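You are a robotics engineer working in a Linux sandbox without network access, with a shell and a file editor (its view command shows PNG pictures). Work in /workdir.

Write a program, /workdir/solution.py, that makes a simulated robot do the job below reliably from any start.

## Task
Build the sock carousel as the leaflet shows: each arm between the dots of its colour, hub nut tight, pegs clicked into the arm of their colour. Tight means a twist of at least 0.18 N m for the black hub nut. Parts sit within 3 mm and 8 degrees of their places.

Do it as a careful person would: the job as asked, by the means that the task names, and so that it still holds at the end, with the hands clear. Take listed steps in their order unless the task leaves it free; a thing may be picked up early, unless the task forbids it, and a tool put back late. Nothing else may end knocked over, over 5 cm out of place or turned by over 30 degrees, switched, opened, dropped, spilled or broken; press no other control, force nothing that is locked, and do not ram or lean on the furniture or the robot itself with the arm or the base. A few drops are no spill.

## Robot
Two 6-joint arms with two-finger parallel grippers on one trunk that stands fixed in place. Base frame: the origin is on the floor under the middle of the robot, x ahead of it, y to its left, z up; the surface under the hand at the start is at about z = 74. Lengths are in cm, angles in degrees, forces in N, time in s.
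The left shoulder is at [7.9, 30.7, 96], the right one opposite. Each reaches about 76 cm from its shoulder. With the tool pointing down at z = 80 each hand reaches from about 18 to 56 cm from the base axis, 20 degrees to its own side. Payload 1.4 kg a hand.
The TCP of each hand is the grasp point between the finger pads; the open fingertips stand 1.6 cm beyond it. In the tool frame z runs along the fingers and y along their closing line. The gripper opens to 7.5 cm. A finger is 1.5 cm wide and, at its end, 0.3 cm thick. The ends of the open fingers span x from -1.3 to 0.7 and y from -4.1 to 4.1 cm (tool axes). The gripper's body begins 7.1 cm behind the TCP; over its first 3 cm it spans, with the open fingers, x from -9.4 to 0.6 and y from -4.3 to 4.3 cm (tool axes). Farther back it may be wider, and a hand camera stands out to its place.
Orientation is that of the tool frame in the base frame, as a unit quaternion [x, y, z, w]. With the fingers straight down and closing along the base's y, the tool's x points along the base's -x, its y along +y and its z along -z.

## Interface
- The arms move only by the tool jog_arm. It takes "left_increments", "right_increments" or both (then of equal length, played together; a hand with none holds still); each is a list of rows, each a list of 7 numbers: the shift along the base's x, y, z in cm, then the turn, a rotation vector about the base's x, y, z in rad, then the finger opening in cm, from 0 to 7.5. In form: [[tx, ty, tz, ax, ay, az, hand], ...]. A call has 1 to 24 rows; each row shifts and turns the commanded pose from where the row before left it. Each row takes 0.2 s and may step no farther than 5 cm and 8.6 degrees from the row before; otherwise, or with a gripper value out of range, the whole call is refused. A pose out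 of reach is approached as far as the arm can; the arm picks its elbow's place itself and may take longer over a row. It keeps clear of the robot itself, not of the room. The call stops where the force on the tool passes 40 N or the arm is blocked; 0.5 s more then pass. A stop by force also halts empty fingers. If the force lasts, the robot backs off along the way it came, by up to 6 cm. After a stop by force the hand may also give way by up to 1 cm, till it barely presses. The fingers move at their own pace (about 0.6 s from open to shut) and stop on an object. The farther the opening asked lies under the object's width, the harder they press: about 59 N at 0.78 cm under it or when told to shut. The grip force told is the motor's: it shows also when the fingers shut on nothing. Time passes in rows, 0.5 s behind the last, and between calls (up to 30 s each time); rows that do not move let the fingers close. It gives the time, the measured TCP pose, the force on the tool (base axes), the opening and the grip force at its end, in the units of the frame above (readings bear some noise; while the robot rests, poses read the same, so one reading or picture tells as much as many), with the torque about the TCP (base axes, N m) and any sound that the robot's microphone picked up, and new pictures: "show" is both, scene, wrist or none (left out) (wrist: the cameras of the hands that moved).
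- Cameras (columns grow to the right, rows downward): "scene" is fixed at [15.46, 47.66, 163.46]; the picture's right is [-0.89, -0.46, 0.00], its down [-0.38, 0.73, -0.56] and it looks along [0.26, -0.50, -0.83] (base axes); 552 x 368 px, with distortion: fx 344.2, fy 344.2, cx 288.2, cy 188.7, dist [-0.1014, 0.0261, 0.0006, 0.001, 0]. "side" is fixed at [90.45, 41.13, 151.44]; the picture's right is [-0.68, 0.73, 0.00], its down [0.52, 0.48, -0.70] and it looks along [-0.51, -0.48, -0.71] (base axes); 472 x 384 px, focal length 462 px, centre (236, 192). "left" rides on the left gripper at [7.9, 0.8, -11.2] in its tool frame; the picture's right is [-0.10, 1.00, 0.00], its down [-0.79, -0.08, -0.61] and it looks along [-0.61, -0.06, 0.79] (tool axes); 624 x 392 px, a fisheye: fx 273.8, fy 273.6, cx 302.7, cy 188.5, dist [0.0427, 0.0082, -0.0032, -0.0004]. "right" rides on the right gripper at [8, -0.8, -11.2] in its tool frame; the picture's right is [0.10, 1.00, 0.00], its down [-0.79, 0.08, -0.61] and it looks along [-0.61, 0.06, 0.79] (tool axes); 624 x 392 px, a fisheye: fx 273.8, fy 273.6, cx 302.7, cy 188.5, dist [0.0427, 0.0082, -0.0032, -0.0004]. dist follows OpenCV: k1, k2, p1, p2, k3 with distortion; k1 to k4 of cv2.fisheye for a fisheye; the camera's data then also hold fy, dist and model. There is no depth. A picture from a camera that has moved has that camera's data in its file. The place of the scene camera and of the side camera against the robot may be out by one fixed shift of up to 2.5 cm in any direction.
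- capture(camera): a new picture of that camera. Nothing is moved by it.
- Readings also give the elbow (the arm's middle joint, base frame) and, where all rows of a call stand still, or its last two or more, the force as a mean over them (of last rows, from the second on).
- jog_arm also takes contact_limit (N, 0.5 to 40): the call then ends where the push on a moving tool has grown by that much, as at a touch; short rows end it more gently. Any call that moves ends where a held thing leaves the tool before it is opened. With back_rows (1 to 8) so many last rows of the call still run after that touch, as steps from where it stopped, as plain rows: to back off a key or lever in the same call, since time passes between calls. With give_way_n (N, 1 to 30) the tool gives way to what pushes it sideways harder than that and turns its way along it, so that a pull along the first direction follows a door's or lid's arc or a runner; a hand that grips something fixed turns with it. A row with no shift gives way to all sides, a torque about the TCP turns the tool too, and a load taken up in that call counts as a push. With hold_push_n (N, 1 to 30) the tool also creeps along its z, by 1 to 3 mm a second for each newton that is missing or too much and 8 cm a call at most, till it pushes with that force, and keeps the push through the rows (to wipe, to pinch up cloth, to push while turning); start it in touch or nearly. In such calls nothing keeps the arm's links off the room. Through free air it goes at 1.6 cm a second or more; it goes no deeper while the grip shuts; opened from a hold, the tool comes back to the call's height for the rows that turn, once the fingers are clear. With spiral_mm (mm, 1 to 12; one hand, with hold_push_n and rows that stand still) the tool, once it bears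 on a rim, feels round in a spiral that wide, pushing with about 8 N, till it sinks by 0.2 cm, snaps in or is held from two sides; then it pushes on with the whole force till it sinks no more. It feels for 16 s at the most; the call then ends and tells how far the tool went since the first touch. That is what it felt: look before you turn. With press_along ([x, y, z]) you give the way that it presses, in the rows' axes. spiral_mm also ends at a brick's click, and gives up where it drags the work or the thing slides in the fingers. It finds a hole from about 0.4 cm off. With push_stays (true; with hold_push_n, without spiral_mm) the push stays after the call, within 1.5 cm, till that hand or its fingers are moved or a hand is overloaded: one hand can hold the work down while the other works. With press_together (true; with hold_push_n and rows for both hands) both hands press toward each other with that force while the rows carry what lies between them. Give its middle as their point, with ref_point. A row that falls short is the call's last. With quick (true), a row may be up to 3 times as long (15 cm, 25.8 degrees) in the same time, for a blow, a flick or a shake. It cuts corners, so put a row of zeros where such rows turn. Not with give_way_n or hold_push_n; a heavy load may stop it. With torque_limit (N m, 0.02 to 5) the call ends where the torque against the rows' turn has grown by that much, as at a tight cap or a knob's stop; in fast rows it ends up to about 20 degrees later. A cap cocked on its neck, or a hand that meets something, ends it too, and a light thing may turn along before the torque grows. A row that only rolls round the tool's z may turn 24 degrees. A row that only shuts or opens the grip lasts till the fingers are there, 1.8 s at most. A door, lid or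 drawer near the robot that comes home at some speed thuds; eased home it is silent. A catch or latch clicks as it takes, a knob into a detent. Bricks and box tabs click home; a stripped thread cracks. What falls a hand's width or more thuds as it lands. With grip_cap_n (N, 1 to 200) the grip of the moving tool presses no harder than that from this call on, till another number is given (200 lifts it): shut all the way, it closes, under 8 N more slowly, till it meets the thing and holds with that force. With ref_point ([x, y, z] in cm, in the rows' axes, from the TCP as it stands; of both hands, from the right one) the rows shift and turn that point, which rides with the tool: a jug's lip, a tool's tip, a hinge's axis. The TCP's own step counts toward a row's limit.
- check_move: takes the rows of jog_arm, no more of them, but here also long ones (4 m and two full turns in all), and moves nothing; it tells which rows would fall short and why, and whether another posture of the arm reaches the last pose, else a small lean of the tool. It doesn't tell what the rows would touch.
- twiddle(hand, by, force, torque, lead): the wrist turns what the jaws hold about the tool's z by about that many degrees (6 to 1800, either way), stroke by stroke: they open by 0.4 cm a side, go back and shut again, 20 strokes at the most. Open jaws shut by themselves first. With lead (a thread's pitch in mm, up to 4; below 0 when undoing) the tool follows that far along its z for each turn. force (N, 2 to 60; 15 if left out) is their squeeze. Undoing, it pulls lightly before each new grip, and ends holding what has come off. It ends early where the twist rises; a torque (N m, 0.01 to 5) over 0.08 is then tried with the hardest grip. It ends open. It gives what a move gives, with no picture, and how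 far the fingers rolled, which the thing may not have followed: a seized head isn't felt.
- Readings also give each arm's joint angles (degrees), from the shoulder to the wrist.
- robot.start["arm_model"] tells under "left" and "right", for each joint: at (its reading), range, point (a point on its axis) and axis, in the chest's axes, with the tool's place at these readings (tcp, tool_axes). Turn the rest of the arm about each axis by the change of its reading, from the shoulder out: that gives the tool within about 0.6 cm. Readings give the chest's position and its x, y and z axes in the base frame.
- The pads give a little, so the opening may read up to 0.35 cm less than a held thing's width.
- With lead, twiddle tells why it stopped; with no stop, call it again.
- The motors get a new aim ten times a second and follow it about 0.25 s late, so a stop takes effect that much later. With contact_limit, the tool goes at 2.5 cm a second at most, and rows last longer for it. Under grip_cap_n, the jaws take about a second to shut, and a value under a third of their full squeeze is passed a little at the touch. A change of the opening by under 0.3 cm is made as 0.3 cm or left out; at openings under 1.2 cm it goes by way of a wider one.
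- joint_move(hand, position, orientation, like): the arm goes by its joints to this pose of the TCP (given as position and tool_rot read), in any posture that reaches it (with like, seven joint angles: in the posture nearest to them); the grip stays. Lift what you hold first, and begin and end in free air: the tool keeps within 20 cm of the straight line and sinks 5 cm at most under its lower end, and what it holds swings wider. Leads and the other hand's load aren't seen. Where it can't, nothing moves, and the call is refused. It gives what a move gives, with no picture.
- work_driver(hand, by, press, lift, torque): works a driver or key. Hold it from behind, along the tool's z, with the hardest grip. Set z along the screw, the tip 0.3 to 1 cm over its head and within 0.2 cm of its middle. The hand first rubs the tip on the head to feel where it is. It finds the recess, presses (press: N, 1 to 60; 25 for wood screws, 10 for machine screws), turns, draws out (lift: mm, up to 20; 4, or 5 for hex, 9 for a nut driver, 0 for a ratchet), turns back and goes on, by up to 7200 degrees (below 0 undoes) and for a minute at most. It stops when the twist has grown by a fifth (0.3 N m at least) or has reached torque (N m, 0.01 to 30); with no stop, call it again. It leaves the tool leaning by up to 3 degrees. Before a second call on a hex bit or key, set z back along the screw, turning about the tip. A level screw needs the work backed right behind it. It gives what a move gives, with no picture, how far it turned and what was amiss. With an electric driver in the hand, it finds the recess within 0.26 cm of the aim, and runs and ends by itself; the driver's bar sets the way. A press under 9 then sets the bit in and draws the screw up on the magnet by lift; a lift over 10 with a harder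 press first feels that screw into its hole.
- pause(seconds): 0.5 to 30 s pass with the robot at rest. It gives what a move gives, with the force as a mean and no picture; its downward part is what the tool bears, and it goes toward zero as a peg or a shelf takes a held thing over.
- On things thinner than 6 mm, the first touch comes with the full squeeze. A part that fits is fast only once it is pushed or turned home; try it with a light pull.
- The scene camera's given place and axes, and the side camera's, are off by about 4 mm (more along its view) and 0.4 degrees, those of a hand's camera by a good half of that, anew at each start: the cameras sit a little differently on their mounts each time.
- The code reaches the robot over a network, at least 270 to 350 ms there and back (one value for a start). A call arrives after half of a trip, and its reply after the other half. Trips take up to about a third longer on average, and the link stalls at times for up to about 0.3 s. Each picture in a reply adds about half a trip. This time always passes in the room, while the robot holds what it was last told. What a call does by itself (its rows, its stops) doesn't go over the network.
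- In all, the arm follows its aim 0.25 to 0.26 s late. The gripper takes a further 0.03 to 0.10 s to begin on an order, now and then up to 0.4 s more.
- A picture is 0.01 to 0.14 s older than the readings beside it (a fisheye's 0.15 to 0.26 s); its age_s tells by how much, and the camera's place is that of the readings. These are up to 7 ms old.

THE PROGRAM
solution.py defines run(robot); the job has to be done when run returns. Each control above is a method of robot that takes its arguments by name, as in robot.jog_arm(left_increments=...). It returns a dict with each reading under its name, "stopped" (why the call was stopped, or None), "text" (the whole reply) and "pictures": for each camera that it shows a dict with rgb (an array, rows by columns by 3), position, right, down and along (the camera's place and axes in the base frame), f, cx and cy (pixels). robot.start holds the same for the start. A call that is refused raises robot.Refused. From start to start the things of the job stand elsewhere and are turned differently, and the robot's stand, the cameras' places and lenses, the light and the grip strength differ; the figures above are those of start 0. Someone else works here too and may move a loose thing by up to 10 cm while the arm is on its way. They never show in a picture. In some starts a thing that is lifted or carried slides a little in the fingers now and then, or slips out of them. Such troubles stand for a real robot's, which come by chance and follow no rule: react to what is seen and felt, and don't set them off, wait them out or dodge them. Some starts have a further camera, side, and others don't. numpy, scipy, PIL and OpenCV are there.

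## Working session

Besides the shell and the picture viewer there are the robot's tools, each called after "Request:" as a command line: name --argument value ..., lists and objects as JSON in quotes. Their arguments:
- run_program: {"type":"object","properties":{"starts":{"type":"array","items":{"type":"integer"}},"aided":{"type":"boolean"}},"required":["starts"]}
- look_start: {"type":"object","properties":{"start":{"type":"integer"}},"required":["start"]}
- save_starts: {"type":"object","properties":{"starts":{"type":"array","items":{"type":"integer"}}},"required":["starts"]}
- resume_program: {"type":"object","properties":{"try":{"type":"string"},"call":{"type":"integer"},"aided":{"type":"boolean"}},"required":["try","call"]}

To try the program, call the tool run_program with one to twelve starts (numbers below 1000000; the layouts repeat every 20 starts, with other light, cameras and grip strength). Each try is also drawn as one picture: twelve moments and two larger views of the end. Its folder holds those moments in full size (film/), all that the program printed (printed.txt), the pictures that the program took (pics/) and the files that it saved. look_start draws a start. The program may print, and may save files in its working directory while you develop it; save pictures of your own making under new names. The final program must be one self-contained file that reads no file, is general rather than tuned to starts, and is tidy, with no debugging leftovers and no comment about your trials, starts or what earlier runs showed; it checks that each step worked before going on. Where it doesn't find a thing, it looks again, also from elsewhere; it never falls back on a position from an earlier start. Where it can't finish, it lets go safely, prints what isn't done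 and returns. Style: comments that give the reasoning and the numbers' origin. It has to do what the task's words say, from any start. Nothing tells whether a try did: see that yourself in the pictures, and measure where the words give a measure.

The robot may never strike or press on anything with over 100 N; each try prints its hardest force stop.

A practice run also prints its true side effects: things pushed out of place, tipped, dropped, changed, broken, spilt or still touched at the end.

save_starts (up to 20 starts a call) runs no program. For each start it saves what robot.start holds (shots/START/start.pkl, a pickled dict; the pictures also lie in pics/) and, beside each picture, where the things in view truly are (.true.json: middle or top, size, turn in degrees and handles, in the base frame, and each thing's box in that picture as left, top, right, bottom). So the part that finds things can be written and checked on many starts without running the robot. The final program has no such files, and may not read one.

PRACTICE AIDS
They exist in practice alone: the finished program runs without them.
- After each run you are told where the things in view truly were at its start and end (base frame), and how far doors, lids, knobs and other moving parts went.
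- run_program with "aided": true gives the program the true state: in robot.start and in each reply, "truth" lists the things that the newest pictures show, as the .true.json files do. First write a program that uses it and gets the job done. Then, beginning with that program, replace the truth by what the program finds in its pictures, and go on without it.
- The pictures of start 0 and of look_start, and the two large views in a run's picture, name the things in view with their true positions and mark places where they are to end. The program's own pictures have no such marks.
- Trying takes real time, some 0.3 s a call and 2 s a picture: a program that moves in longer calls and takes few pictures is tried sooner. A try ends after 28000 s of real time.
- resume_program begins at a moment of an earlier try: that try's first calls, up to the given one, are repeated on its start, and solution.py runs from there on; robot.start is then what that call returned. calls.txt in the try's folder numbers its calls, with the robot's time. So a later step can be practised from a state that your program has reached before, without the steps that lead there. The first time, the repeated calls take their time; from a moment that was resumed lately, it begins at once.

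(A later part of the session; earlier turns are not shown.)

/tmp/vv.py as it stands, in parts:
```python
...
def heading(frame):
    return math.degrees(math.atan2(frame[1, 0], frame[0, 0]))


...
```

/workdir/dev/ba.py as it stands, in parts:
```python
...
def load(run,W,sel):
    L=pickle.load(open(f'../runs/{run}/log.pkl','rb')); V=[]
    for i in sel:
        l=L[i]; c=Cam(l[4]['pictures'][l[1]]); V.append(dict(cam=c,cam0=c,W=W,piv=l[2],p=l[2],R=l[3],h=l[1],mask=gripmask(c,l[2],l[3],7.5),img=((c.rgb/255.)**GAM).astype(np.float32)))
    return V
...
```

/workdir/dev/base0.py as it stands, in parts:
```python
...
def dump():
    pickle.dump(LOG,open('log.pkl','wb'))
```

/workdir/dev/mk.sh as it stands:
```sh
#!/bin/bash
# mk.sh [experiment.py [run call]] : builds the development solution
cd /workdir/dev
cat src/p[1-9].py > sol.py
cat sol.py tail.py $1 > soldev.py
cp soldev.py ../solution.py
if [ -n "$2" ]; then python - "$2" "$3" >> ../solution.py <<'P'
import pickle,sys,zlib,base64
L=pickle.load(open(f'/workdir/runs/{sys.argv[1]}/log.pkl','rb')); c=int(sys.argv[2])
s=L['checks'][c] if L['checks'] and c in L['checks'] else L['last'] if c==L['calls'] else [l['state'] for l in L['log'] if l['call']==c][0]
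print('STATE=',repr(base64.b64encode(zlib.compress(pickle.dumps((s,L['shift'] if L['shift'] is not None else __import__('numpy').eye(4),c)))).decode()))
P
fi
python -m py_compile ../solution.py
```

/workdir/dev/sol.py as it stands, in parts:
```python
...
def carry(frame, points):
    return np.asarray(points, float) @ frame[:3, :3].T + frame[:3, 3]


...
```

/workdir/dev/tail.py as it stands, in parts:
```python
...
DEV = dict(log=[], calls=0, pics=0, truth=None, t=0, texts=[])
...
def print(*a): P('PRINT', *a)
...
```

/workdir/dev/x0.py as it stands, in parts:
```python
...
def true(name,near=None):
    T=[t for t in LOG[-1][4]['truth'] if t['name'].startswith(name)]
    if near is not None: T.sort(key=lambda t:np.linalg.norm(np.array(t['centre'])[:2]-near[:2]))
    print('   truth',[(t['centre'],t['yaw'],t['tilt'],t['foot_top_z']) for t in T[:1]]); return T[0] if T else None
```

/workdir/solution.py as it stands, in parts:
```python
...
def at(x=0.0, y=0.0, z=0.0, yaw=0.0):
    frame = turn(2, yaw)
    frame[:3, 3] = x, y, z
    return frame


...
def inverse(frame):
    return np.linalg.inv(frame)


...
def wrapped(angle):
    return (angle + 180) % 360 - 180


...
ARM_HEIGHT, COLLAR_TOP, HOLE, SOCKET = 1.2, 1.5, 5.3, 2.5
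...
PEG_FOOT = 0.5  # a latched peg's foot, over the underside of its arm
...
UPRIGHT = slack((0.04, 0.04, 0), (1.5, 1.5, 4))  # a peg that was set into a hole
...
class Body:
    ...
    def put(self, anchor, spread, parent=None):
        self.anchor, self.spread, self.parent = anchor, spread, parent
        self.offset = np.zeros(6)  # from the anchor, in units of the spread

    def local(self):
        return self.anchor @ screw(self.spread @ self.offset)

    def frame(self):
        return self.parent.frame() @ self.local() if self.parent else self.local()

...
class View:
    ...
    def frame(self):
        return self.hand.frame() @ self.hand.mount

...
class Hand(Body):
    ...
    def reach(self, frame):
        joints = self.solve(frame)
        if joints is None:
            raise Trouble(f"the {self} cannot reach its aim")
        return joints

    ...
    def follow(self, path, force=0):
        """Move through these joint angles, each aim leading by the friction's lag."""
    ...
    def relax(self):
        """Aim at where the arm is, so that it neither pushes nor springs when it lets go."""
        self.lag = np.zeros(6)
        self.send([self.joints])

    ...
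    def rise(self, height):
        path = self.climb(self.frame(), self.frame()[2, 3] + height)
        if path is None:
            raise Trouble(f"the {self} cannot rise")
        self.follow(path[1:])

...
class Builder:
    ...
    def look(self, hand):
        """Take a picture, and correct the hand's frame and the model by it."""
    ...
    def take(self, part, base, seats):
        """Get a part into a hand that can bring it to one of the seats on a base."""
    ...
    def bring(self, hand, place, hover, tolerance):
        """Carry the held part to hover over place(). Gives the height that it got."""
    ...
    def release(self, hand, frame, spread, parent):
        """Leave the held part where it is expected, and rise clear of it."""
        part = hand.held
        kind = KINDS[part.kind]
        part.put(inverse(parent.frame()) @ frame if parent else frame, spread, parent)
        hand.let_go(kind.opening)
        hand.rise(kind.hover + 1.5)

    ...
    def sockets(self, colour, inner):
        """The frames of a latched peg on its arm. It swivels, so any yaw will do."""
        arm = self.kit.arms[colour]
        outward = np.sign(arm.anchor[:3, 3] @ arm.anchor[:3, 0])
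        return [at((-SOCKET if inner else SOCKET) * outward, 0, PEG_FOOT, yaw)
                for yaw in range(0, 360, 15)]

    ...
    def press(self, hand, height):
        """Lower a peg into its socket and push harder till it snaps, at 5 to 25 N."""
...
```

View /tmp/ends.png

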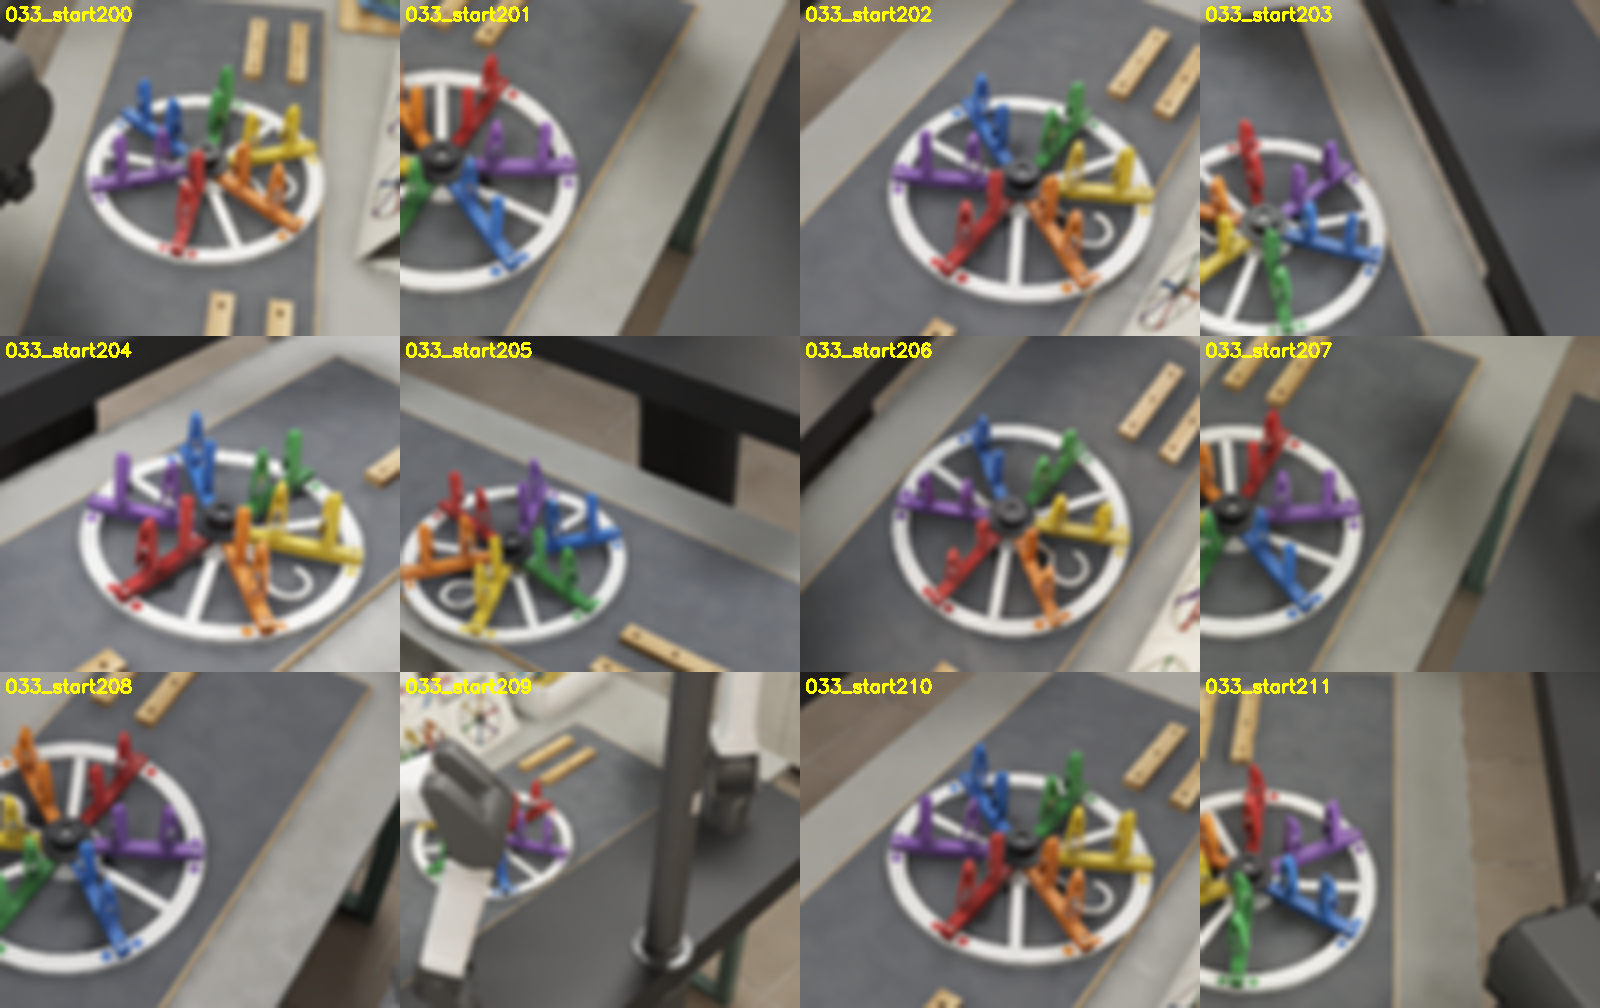

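View /workdir/runs/033_start209/film.png

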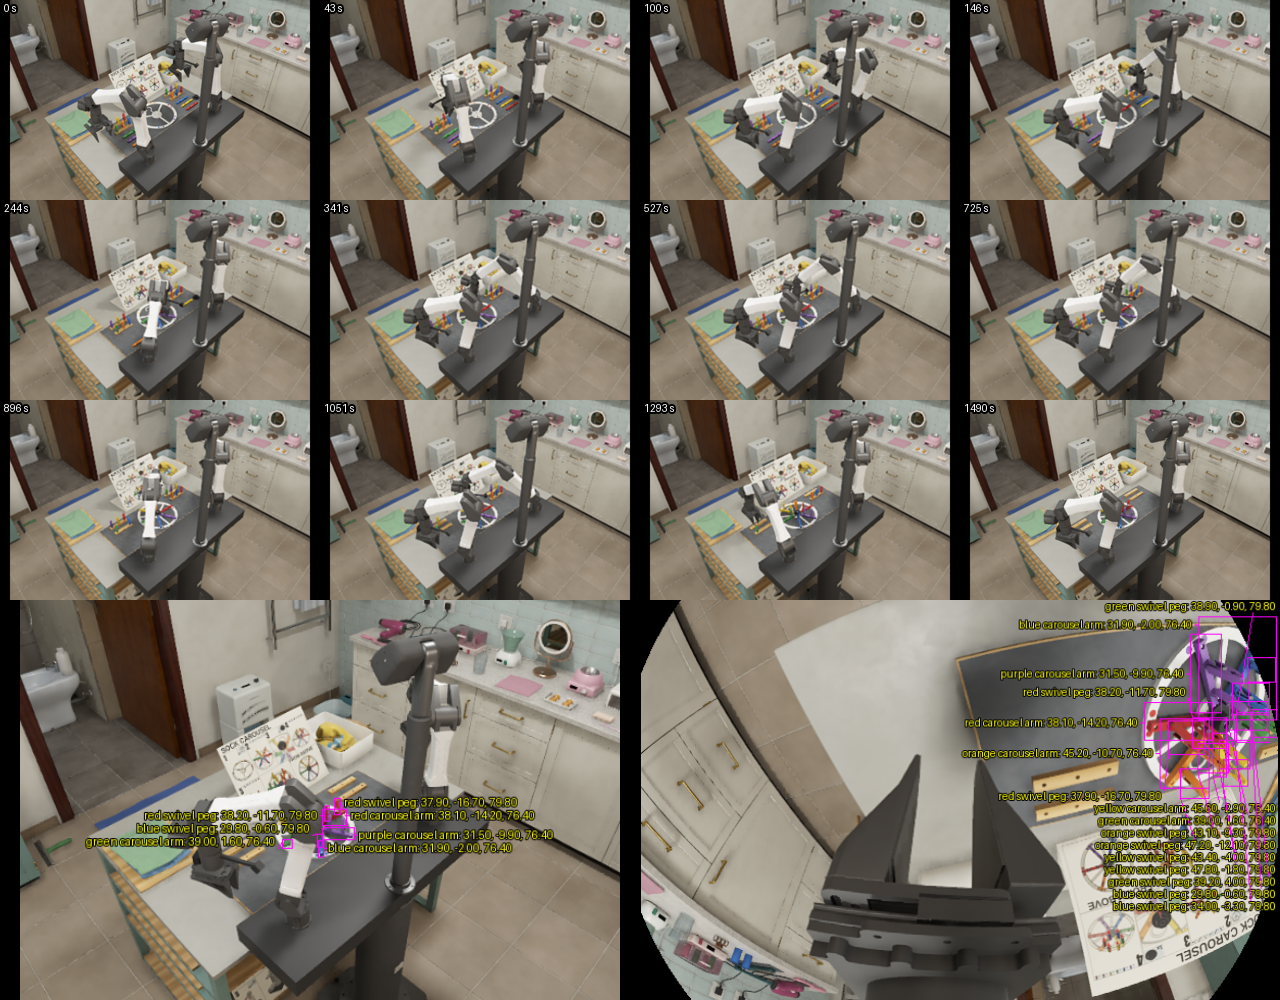

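```bash
cd /workdir; ls; ls dev | head -80; ls start0/pics shots/0 shots/0/pics 2>/dev/null; python - <<'P'
import json,glob
f=sorted(glob.glob('/workdir/shots/0/**/*.true.json',recursive=True))
print(f)
d=json.load(open([x for x in f if 'scene' in x][0]))
d=d if isinstance(d,list) else d.get('things',d)
for t in d[:1]+d[6:8]: print(t)
print([t['name'] for t in d])
P
```

```text
__pycache__
dev
pics
runs
shots
solution.py
start0
an4.py
ba.py
base0.py
cam.py
d1.py
d2.py
d3.py
e.py
e1.py
e10.py
e11.py
e12.py
e2.py
e3.py
e4.py
e5.py
e6.py
e7.py
e8.py
e9.py
ed.py
f1.py
f2.py
f3.py
final_a.py
final_b.py
g1.py
g2.py
hv.py
hv2.py
kin.py
kin0.py
lg.sh
m1.py
mk.sh
mk0.sh
mont.py
pl.py
reach.py
reach2.py
reg.py
rp.py
simplan.py
sol.py
sol_028.py
soldev.py
src
st1.py
sv.py
t1.py
t10.py
t2.py
t3.py
t4.py
t5.py
t6.py
t7.py
t8.py
t9.py
tail.py
vis0.py
x0.py
x1.py
x2.py
x3.py
x4.py
z.py
z2.py
shots/0:
pics
start.pkl

shots/0/pics:
000_left.json
000_left.png
000_left.true.json
000_right.json
000_right.png
000_right.true.json
000_scene.json
000_scene.png
000_scene.true.json
000_side.json
000_side.png
000_side.true.json

start0/pics:
000_left.json
000_left.png
000_right.json
000_right.png
000_scene.json
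000_scene.png
000_side.json
000_side.png
['/workdir/shots/0/pics/000_left.true.json', '/workdir/shots/0/pics/000_right.true.json', '/workdir/shots/0/pics/000_scene.true.json', '/workdir/shots/0/pics/000_side.true.json']
{'name': 'red carousel arm', 'centre': [32.5, -36.0, 75.6], 'size': [12.2, 1.4, 1.5], 'yaw': -90.0, 'tilt': 0, 'foot_top_z': [74.9, 76.4], 'box': [349, 124, 365, 150]}
{'name': 'red swivel peg', 'centre': [55.0, 9.5, 78.7], 'size': [2.0, 1.3, 7.2], 'yaw': 0.0, 'tilt': 0, 'foot_top_z': [75.1, 82.3], 'box': [227, 196, 236, 212]}
{'name': 'red swivel peg', 'centre': [49.0, -41.9, 78.7], 'size': [2.0, 1.3, 7.2], 'yaw': 0.0, 'tilt': 0, 'foot_top_z': [75.1, 82.3], 'box': [318, 95, 325, 111]}
['red carousel arm', 'orange carousel arm', 'yellow carousel arm', 'green carousel arm', 'blue carousel arm', 'purple carousel arm', 'red swivel peg', 'red swivel peg', 'orange swivel peg', 'orange swivel peg', 'yellow swivel peg', 'yellow swivel peg', 'green swivel peg', 'green swivel peg', 'blue swivel peg', 'blue swivel peg']
```

```bash
cd /workdir/dev; ls ../pics | head; ls -la ../runs/031_start112; cat > lf.py <<'P'
import pickle,sys,cv2,numpy as np
from sol import *
L=pickle.load(open('/workdir/runs/%s/log.pkl'%sys.argv[1],'rb'))
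best=[]
for l in L['log']:
    p=l['pic']; pos=np.array(p['position']); al=np.array(p['along'])
    board=l['state']['bodies'][1][0]['anchor']
    c=carry(board,[28,0,10]); d=c-pos; n=np.linalg.norm(d)
    best.append((d@al/n,l['n'],n))
best.sort(reverse=True); print(best[:8])
ims=[cv2.imdecode(np.frombuffer([l for l in L['log'] if l['n']==b[1]][0]['pic']['rgb'],np.uint8),1)[...,::-1] for b in best[:12:3]]
cv2.imwrite('/tmp/a.png',np.vstack([np.hstack(ims[:2]),np.hstack(ims[2:4])]))
P
python lf.py 031_start162; python - <<'P'
import cv2,glob,numpy as np
fs=sorted(glob.glob('/workdir/shots/*/pics/000_scene.png'))
print([(f.split('/')[3],cv2.imread(f).shape[:2]) for f in fs])
P
```

```text
total 1808
drwxr-xr-x   2 agent agent    4096 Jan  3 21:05 .
drwxr-xr-x 103 agent agent    4096 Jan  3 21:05 ..
-rw-r--r--   1 agent agent   14975 Jan  1  1970 calls.txt
-rw-r--r--   1 agent agent 1673899 Jan  1  1970 film.png
-rw-r--r--   1 agent agent   60830 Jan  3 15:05 log.txt
-rw-r--r--   1 agent agent       0 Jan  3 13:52 printed.txt
-rw-r--r--   1 agent agent   87766 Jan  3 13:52 solution.py
[('0', (368, 552)), ('1', (368, 552)), ('10', (368, 552)), ('11', (368, 552)), ('12', (368, 552)), ('13', (368, 552)), ('14', (368, 552)), ('15', (368, 552)), ('16', (368, 552)), ('17', (368, 552)), ('18', (368, 552)), ('19', (368, 552)), ('2', (368, 552)), ('3', (368, 552)), ('4', (368, 552)), ('5', (368, 552)), ('6', (368, 552)), ('7', (368, 552)), ('8', (368, 552)), ('9', (368, 552))]Traceback (most recent call last):
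  File "/workdir/dev/lf.py", line 3, in <module>
    L=pickle.load(open('/workdir/runs/%s/log.pkl'%sys.argv[1],'rb'))
                  ~~~~^^^^^^^^^^^^^^^^^^^^^^^^^^^^^^^^^^^^^^^^^^^^^
FileNotFoundError: [Errno 2] No such file or directory: '/workdir/runs/031_start162/log.pkl'
```

```bash
cd /workdir; find runs -name "*.pkl" -printf "%p %s\n" | sort | head -60; find runs -name "*.png" -not -name film.png | head -30
```

```text
runs/002_start0/log.pkl 10316525
runs/003_start9/log.pkl 30849898
runs/004_start9/rec.pkl 224598
runs/005_start9/log.pkl 14014578
runs/006_start9/log.pkl 16965270
runs/007_start9/log.pkl 5899896
runs/008_start9/log.pkl 19177636
runs/009_start9/log.pkl 11062316
runs/010_start9/log.pkl 16964930
runs/011_start9/log.pkl 14014559
runs/012_start9/log.pkl 11064816
runs/013_start9/log.pkl 7375820
runs/014_start5/rec.pkl 31137
runs/014_start9/rec.pkl 31137
runs/015_start0/log.pkl 2339493
runs/015_start11/log.pkl 1564712
runs/015_start12/log.pkl 2501129
runs/015_start15/log.pkl 2242189
runs/015_start17/log.pkl 2658359
runs/015_start19/log.pkl 2437148
runs/015_start2/log.pkl 779126
runs/015_start3/log.pkl 2586013
runs/015_start4/log.pkl 2555511
runs/015_start5/log.pkl 1718286
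runs/015_start7/log.pkl 2458481
runs/015_start8/log.pkl 1260380
runs/016_start4/log.pkl 12742097
runs/016_start5/log.pkl 25405489
runs/016_start9/log.pkl 4658362
runs/017_start5/log.pkl 19648
runs/018_start5/log.pkl 2804358
runs/019_start5/log.pkl 421817
runs/020_start5/log.pkl 11863308
runs/021_start5/log.pkl 22913976
runs/022_start5/log.pkl 10066239
runs/023_start5/log.pkl 5357083
runs/024_start5/log.pkl 7705552
runs/025_start5/log.pkl 22932043
runs/026_start16/log.pkl 17133294
runs/029_start105/log.pkl 5548488
runs/030_start105/log.pkl 14353217
runs/032_start105/log.pkl 14700008
```

```bash
cd /workdir/dev; cat > lf.py <<'P'
import pickle,sys,cv2,glob,numpy as np
def pics(o):
    if isinstance(o,dict):
        if 'rgb' in o and 'along' in o: yield o
        else:
            for v in o.values(): yield from pics(v)
    elif isinstance(o,(list,tuple)):
        for v in o: yield from pics(v)
A=[]
for f in sorted(glob.glob('/workdir/runs/00[23]_*/log.pkl')+glob.glob('/workdir/runs/015_*/log.pkl')):
    try: L=pickle.load(open(f,'rb'))
    except Exception as e: print(f,e); continue
    for p in pics(L):
        if len(p.get('dist',[]))==4: A.append((p['along'][0],f,p))
A.sort(key=lambda a:-a[0]); print([(round(a[0],2),a[1].split('/')[3],np.round(a[2]['position'])) for a in A[:8]])
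def im(p):
    r=p['rgb']
    return (cv2.imdecode(np.frombuffer(r,np.uint8),1) if isinstance(r,bytes) else np.asarray(r))[...,::-1]
I=[im(a[2]) for a in A[:4]]
cv2.imwrite('/tmp/a.png',np.vstack([np.hstack(I[:2]),np.hstack(I[2:4])]))
pickle.dump([dict(a[2],rgb=im(a[2])) for a in A[:20]],open('/tmp/lf.pkl','wb'))
P
python lf.py
```

```text
[(np.float64(0.97), '002_start0', array([ 41., -19., 101.])), (np.float64(0.96), '003_start9', array([48., -9., 99.])), (np.float64(0.95), '002_start0', array([ 41.,  -7., 100.])), (np.float64(0.95), '002_start0', array([ 39., -20.,  96.])), (np.float64(0.95), '003_start9', array([44., -9., 89.])), (np.float64(0.95), '003_start9', array([ 43., -10.,  91.])), (np.float64(0.94), '003_start9', array([49., 10., 93.])), (np.float64(0.92), '003_start9', array([47., 10., 90.]))]
```

View /tmp/a.png

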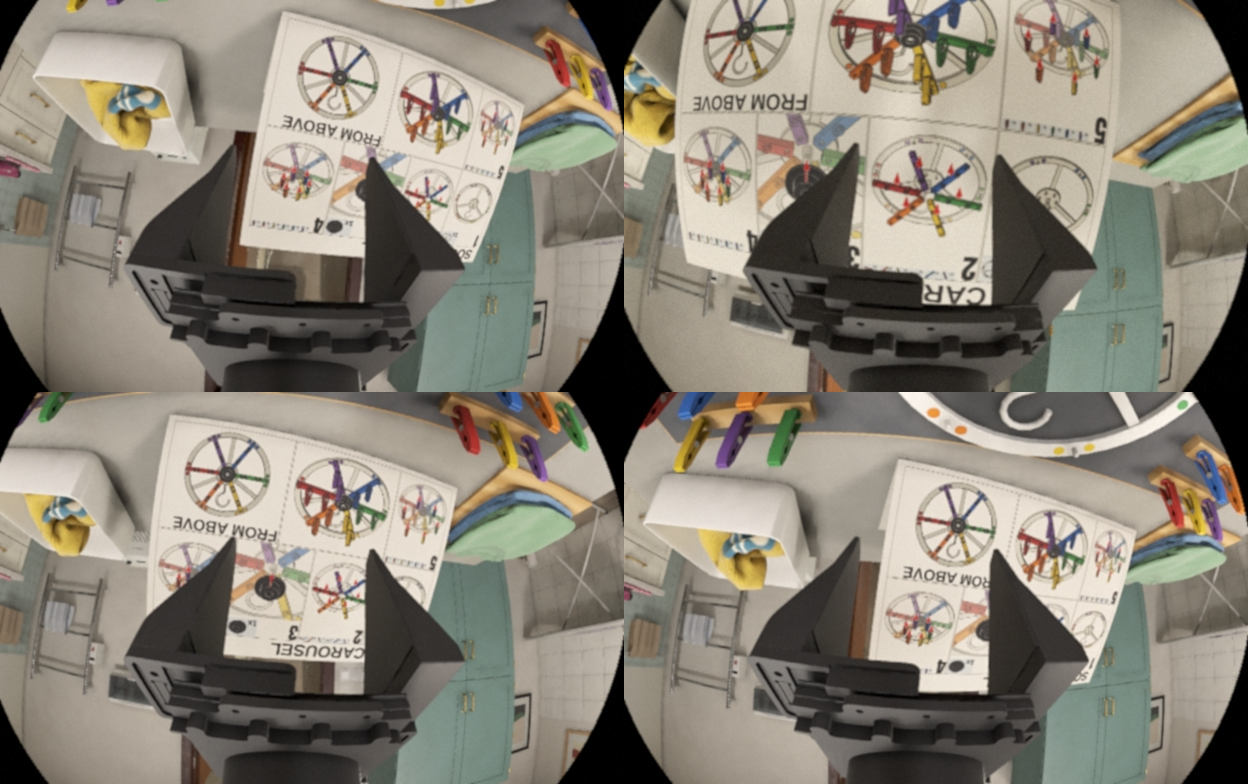

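```bash
cd /workdir/dev; python - <<'P'
import pickle,cv2,numpy as np
A=pickle.load(open('/tmp/lf.pkl','rb'))
a=A[1]['rgb'][0:130,60:500]; b=A[2]['rgb'][20:170,160:460]
a=cv2.resize(a[::-1,::-1],None,fx=3.2,fy=3.2,interpolation=cv2.INTER_CUBIC); b=cv2.resize(b[::-1,::-1],(a.shape[1],int(150*a.shape[1]/300)),interpolation=cv2.INTER_CUBIC)
cv2.imwrite('/tmp/a.png',np.vstack([a,b]))
I=[A[i]['rgb'][::-1,::-1] for i in (4,5,6,7)]
cv2.imwrite('/tmp/b.png',np.vstack([np.hstack(I[:2]),np.hstack(I[2:4])]))
P
```

```text
(no output)
```

View /tmp/a.png

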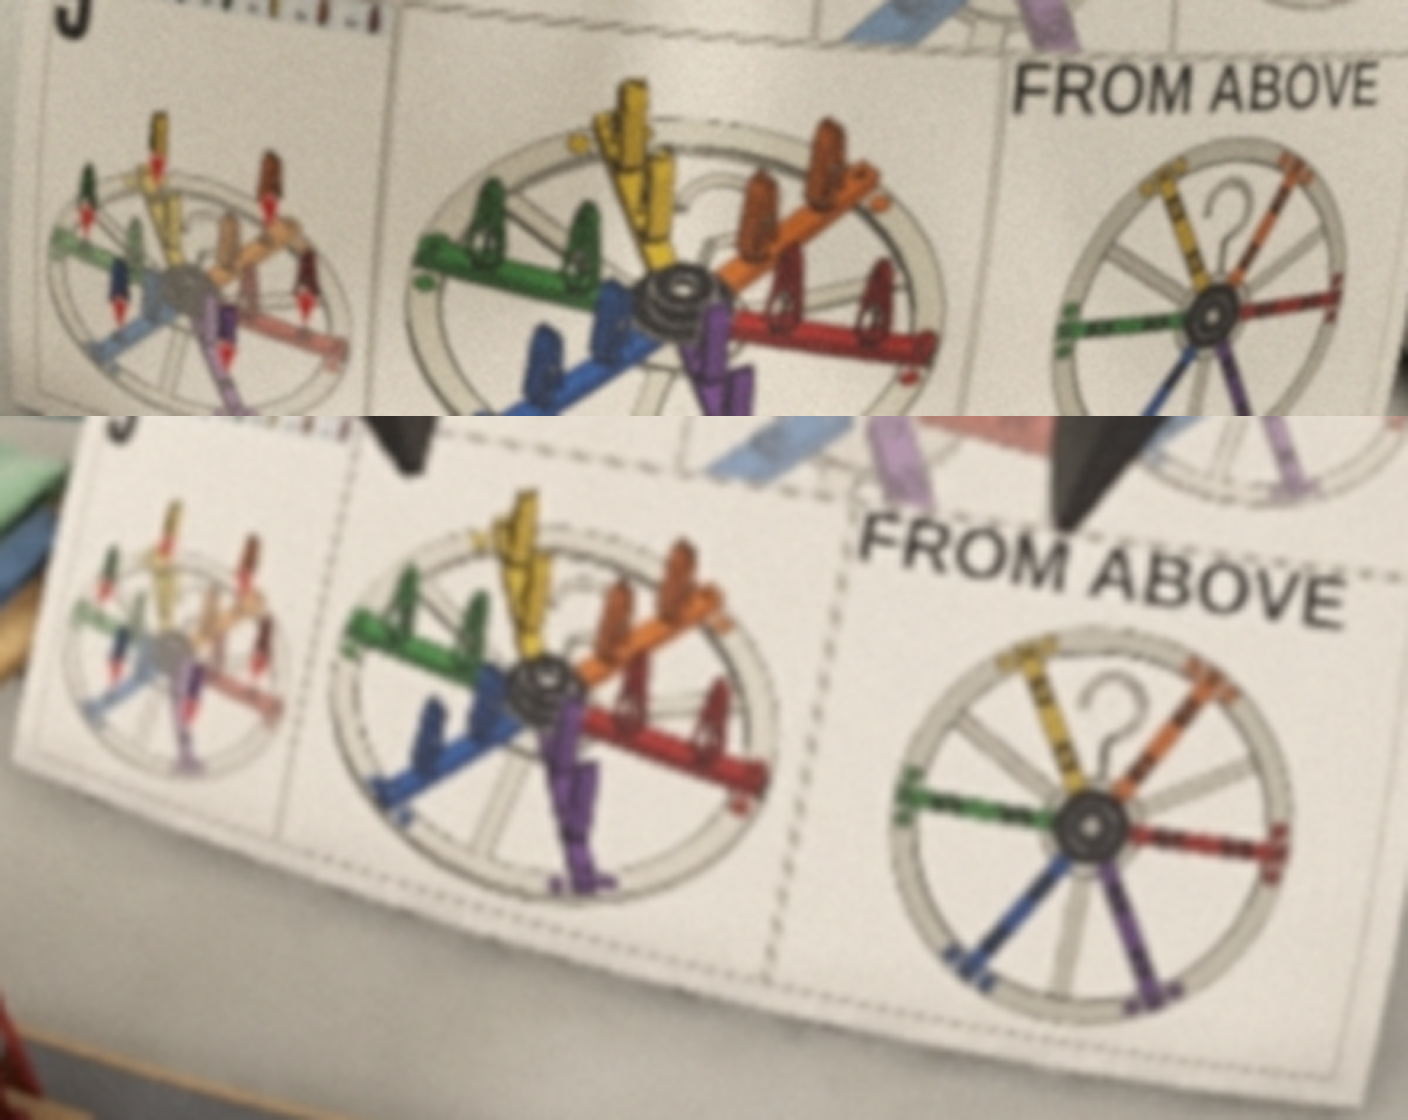

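View /tmp/b.png

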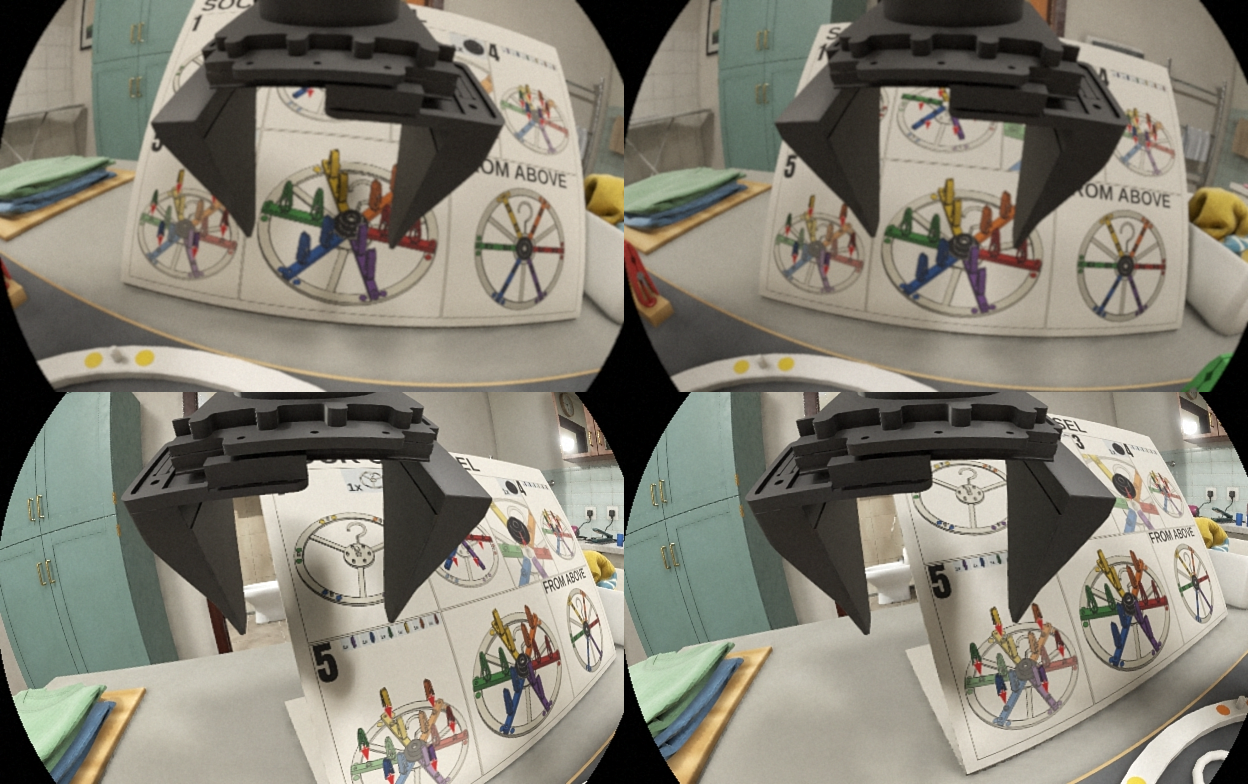

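```bash
cd /workdir/dev; cat simplan.py; grep "^STATE=" ../runs/032_start105/solution.py > state105.txt; wc -c state105.txt
cat > x5.py <<'P'
def EXPERIMENT(b):
    hand=b.hands[0]; peg=hand.held; arm=b.kit.arms[peg.tint]; b.surveyed=b.tight=True
    peg.put(peg.local()@at(0.35),peg.spread,hand)
    hand.rise(3)
    hand,place=b.take(peg,arm,[s for s in b.sockets(peg.tint,True) if abs(wrapped(heading(arm.frame()@s)-45))<8])
    hand.snapped=False
    b.press(hand,b.bring(hand,place,COLLAR_TOP-PEG_FOOT+0.6,0.1))
    hand.relax()
    axis,start=at(*place()[:3,3]),hand.frame()
    for a in range(5,46,5):
        hand.follow([hand.reach(axis@at(yaw=a)@inverse(axis)@start)],force=3)
        if a%15==0: b.look(hand)
    b.fitted.append(peg); b.release(hand,place()@at(yaw=45),UPRIGHT,arm); DEV['part']=peg; b.look(hand)
P
./mk.sh x5.py; cat state105.txt >> ../solution.py
```

```text
from rp import *
import time,random
runs=sys.argv[1].split(',')
for run in runs:
  for rep in range(int(sys.argv[2])):
    L=load('015_start'+run); b=Builder(FR()); restore(b,L['last']); k=b.kit
    for h in b.hands: h.held=None
    if rep:
        for half in (k.pegs[:6],k.pegs[6:]):
            s=[(p.anchor,p.parent) for p in half]; random.shuffle(s)
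            for p,(a,r) in zip(half,s): p.put(a,UPRIGHT,r)
    for c,a in k.arms.items(): a.put(turn(2,BEARINGS[c])@at(7.9,0,RIM_TOP),PINNED,k.wheel)
    k.nut.put(at(z=2.01),FIXED,k.wheel); out=[]; t=time.time()
    for inner in 6*[True]+6*[False]:
        p=b.next_peg(inner); pl=b.plan_peg(p,inner)
        if not pl: out.append(f'{p.tint[:2]}:NONE'); b.fitted.append(p); k.forget(p); continue
        c,h,g,goal=pl; lean=-math.degrees(math.asin(g[2,0]))
        room=min(b.clearance([at(z=z)@f@g for z in (0,.8,3)],gripper_balls(3.2),[p]) for f in (p.frame(),goal))
        out.append(f'{p.tint[:2]}{h.name[0].upper()}{lean:.0f}/{c:.0f}/{room:.1f}')
        p.put(inverse(k.arms[p.tint].frame())@goal,UPRIGHT,k.arms[p.tint]); b.fitted.append(p)
    print(run,k.wheel.frame()[:2,3].round(),' '.join(out),'%.0fs'%(time.time()-t))
6350 state105.txt
```

Request:
resume_program --try "028_start105" --call 504 --aided true

```text
start 105: the program ran to its end; ended at 1186 s after 32 calls; force stops 0; side effects: none; picture: runs/034_start105/film.png
truly, at the start (base frame, cm): red carousel arm middle [37.5, -21.0, 75.6], turned -90.0 degrees; orange carousel arm middle [37.5, 29.0, 75.6], turned -90.0 degrees; yellow carousel arm middle [42.5, -21.0, 75.6], turned -90.0 degrees; green carousel arm middle [47.5, 29.0, 75.6], turned -90.0 degrees; blue carousel arm middle [47.5, -21.0, 75.6], turned -90.0 degrees; purple carousel arm middle [42.5, 29.0, 75.6], turned -90.0 degrees; red swivel peg middle [60.0, 24.5, 78.7], turned 0.0 degrees; red swivel peg middle [54.0, -26.9, 78.7], turned 0.0 degrees; orange swivel peg middle [54.0, 29.7, 78.7], turned 0.0 degrees; orange swivel peg middle [54.0, -16.5, 78.7], turned 0.0 degrees; yellow swivel peg middle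 [60.0, -26.9, 78.7], turned 0.0 degrees; yellow swivel peg middle [60.0, 29.7, 78.7], turned 0.0 degrees; green swivel peg middle [60.0, -16.5, 78.7], turned 0.0 degrees; green swivel peg middle [54.0, 34.9, 78.7], turned 0.0 degrees; blue swivel peg middle [54.0, -21.7, 78.7], turned 0.0 degrees; blue swivel peg middle [54.0, 24.5, 78.7], turned 0.0 degrees
truly, at the end (base frame, cm): red carousel arm middle [50.4, -4.1, 76.4], turned -90.0 degrees; orange carousel arm middle [57.2, -0.2, 76.4], turned -30.0 degrees; yellow carousel arm middle [57.2, 7.7, 76.4], turned -150.0 degrees; green carousel arm middle [50.4, 11.7, 76.4], turned -89.0 degrees; blue carousel arm middle [43.6, 7.7, 76.4], turned 150.0 degrees; purple carousel arm middle [43.5, -0.2, 76.4], turned 30.0 degrees; red swivel peg middle [60.0, 24.5, 78.7], turned 0.0 degrees; red swivel peg middle [54.0, -26.9, 78.7], turned 0.0 degrees; orange swivel peg middle [54.0, 29.7, 78.7], turned 0.0 degrees; orange swivel peg middle [54.0, -16.5, 78.7], turned 0.0 degrees; yellow swivel peg middle [55.0, 6.4, 79.8], turned 30.0 degrees; yellow swivel peg middle [60.0, 29.7, 78.7], turned 0.0 degrees; green swivel peg middle [50.4, 9.0, 79.8], turned 90.0 degrees; green swivel peg middle [54.0, 34.9, 78.7], turned 0.0 degrees; blue swivel peg middle [54.0, -21.7, 78.7], turned 0.0 degrees; blue swivel peg middle [54.0, 24.5, 78.7], turned 0.0 degrees
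```

```bash
cd /workdir; grep -v "stroke\|route" runs/034_start105/log.txt | cut -c1-260; cp dev/final_b.py solution.py; sed -n 1,30p dev/rp.py
```

```text
[ 507 1143.9]   look1 r sup 0.87 corr [-0.1  -0.   -0.2  -0.04  0.12 -0.15] wheel [50.14  4.15] 0.1 95/101 green peg 11/22 off [0. 0. 0. 0. 0. 0.] true [49.7, 8.5, 83.7] yaw 46.0 tilt 2 est-true [ 0.06  0.7  -0.06] -0.8
[ 509 1148.4]   look2 r sup 0.90 corr [ 0.09 -0.01  0.3   0.15 -0.25 -0.05] wheel [50.12  4.16] 0.1 92/96 green peg 15/22 off [0. 0. 0. 0. 0. 0.] true [49.9, 8.7, 82.4] yaw 46.0 tilt 3 est-true [ 0.1   0.73 -0.1 ] -1.0 foot [0.11 0.15 1.51]
[ 511 1152.8]   look3 r sup 0.91 corr [ 0.05  0.03 -0.04 -0.09 -0.08  0.07] wheel [50.16  4.19] 0.1 92/97 green peg 11/18 off [0. 0. 0. 0. 0. 0.] true [50.1, 8.8, 81.4] yaw 45.0 tilt 4 est-true [ 0.13  0.73 -0.09] 0.0 foot [ 0.03 -0.05  0.52]
[ 511 1152.8]   settled [ 0.06 -0.03 -0.08  0.04  0.12 -0.16] q [41.64 47.97 75.42 14.3   3.13  3.12] lag [ 0.28  1.61  1.27 -2.22  1.11  0.74]
[ 516 1162.2]   TEXT ['heard: snap']
[ 517 1163.8]   pressed True calls 6 height 1.52 [ 0.17  0.19 -1.62  0.25 -0.6   0.39]
[ 519 1166.4]     wind F3 [-5.8, -4.2, 3.3] [0.05, -0.08, -0.11] yaw 50
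[ 520 1167.8]     wind F3 [-4.2, -2.8, 2.8] [0.03, -0.08, -0.1] yaw 55
[ 521 1169.5]     wind F3 [-7.2, -4.2, 2.8] [0.03, -0.1, -0.11] yaw 60
[ 522 1169.5]   look4 r sup 0.92 corr [-0.14  0.3   0.12  0.03  0.22  0.53] wheel [50.28  4.28] -0.0 79/82 green peg 10/13 off [0. 0. 0. 0. 0. 0.] true [50.3, 9.0, 79.8] yaw 60.0 tilt 3 est-true [ 0.07  0.78 -0.14] 0.2 foot [-0.09 -0.06 -1.13]
[ 523 1171.6]     wind F3 [-7.7, -3.8, 4.0] [0.04, -0.04, -0.13] yaw 65
[ 524 1173.1]     wind F3 [-6.7, -4.0, 3.0] [0.05, -0.07, -0.15] yaw 70
[ 525 1174.6]     wind F3 [-6.8, -4.1, 2.7] [0.04, -0.05, -0.14] yaw 75
[ 526 1174.6]   look5 r sup 0.90 corr [ 0.01 -0.05 -0.    0.03 -0.32 -0.1 ] wheel [50.3   4.21] -0.0 88/93 green peg 10/10 off [0. 0. 0. 0. 0. 0.] true [50.3, 9.0, 79.8] yaw 75.0 tilt 4 est-true [ 0.05  0.69 -0.18] -0.2 foot [-0.1  -0.07 -1.17]
[ 527 1176.7]     wind F3 [-7.2, -4.1, 2.6] [0.04, -0.08, -0.15] yaw 80
[ 528 1178.1]     wind F3 [-8.3, -4.0, 2.9] [0.01, -0.08, -0.15] yaw 85
[ 529 1179.6]     wind F3 [-8.6, -5.1, 2.7] [0.02, -0.05, -0.13] yaw 90
[ 530 1179.6]   look6 r sup 0.90 corr [ 0.    0.01  0.04 -0.23 -0.01  0.09] wheel [50.29  4.19] 0.1 93/98 green peg 7/7 off [0. 0. 0. 0. 0. 0.] true [50.4, 9.0, 79.8] yaw 90.0 tilt 3 est-true [-0.12  0.69 -0.16] -0.2 foot [-0.09  0.01 -1.15]
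[ 532 1182.9]   width 3.0
[ 534 1184.9]   look7 r sup 0.91 corr [-0.06 -0.08 -0.38 -0.17  0.38  0.02] wheel [50.29  4.18] 0.2 97/99 green peg 18/21 off [-0.02  0.    0.   -0.44 -2.41  1.69] true [50.4, 9.0, 79.8] yaw 90.0 tilt 3 est-true [-0.12  0.37 -0.01] 2.1
[ 534 1184.9] cpu 3.76217776 pics 7
"""replay helpers"""
import sys,pickle,glob,builtins; sys.path.insert(0,'/workdir/dev')
import numpy as np,cv2
from PIL import Image
import sol; from sol import *
_t=open('/workdir/dev/tail.py').read(); exec(_t[_t.index('def _bodies'):_t.index('class _Spy')])
np.set_printoptions(precision=2,suppress=True,linewidth=200)
class FR:
    start=pickle.load(open('/workdir/shots/0/start.pkl','rb'))
    def capture(s,camera): return {'pictures':{camera:s.pic}}
def load(run):
    D=pickle.load(open(f'/workdir/runs/{run}/log.pkl','rb'))
    return D
_B=[]
def fresh():
    if not _B: _B.append(Builder(FR()))
    b=_B[0]
    for a in b.kit.arms.values(): a.shape=arm_shape(a.tint)
    return b
def setup(l,b=None):
    b=b or fresh(); restore(b,l['state']); p=dict(l['pic']); p['rgb']=cv2.imdecode(np.frombuffer(p['rgb'],np.uint8),1); b.robot.pic=p
    return b,[h for h in b.hands if h.name==l['hand']][0]
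def draw(v,bodies,S=2,crop=None,text=''):
    im=cv2.resize((v.light**(1/2.2)*255).astype(np.uint8),None,fx=S,fy=S,interpolation=cv2.INTER_CUBIC)
    if bodies:
        o=Outline(v,bodies,bodies)
        if len(o.points):
            off,f=v.find_edges(o,np.full(len(o.points),2))
            for p,e,k in zip(o.pixels,off,f): cv2.circle(im,tuple(np.round((p+.5)*S-.5).astype(int)),1 if S>1.2 else 0,(0,255,255) if k and abs(e)<1 else (255,0,255),-1)
    if crop: im=im[int(crop[1]*S):int(crop[3]*S),int(crop[0]*S):int(crop[2]*S)].copy()
```

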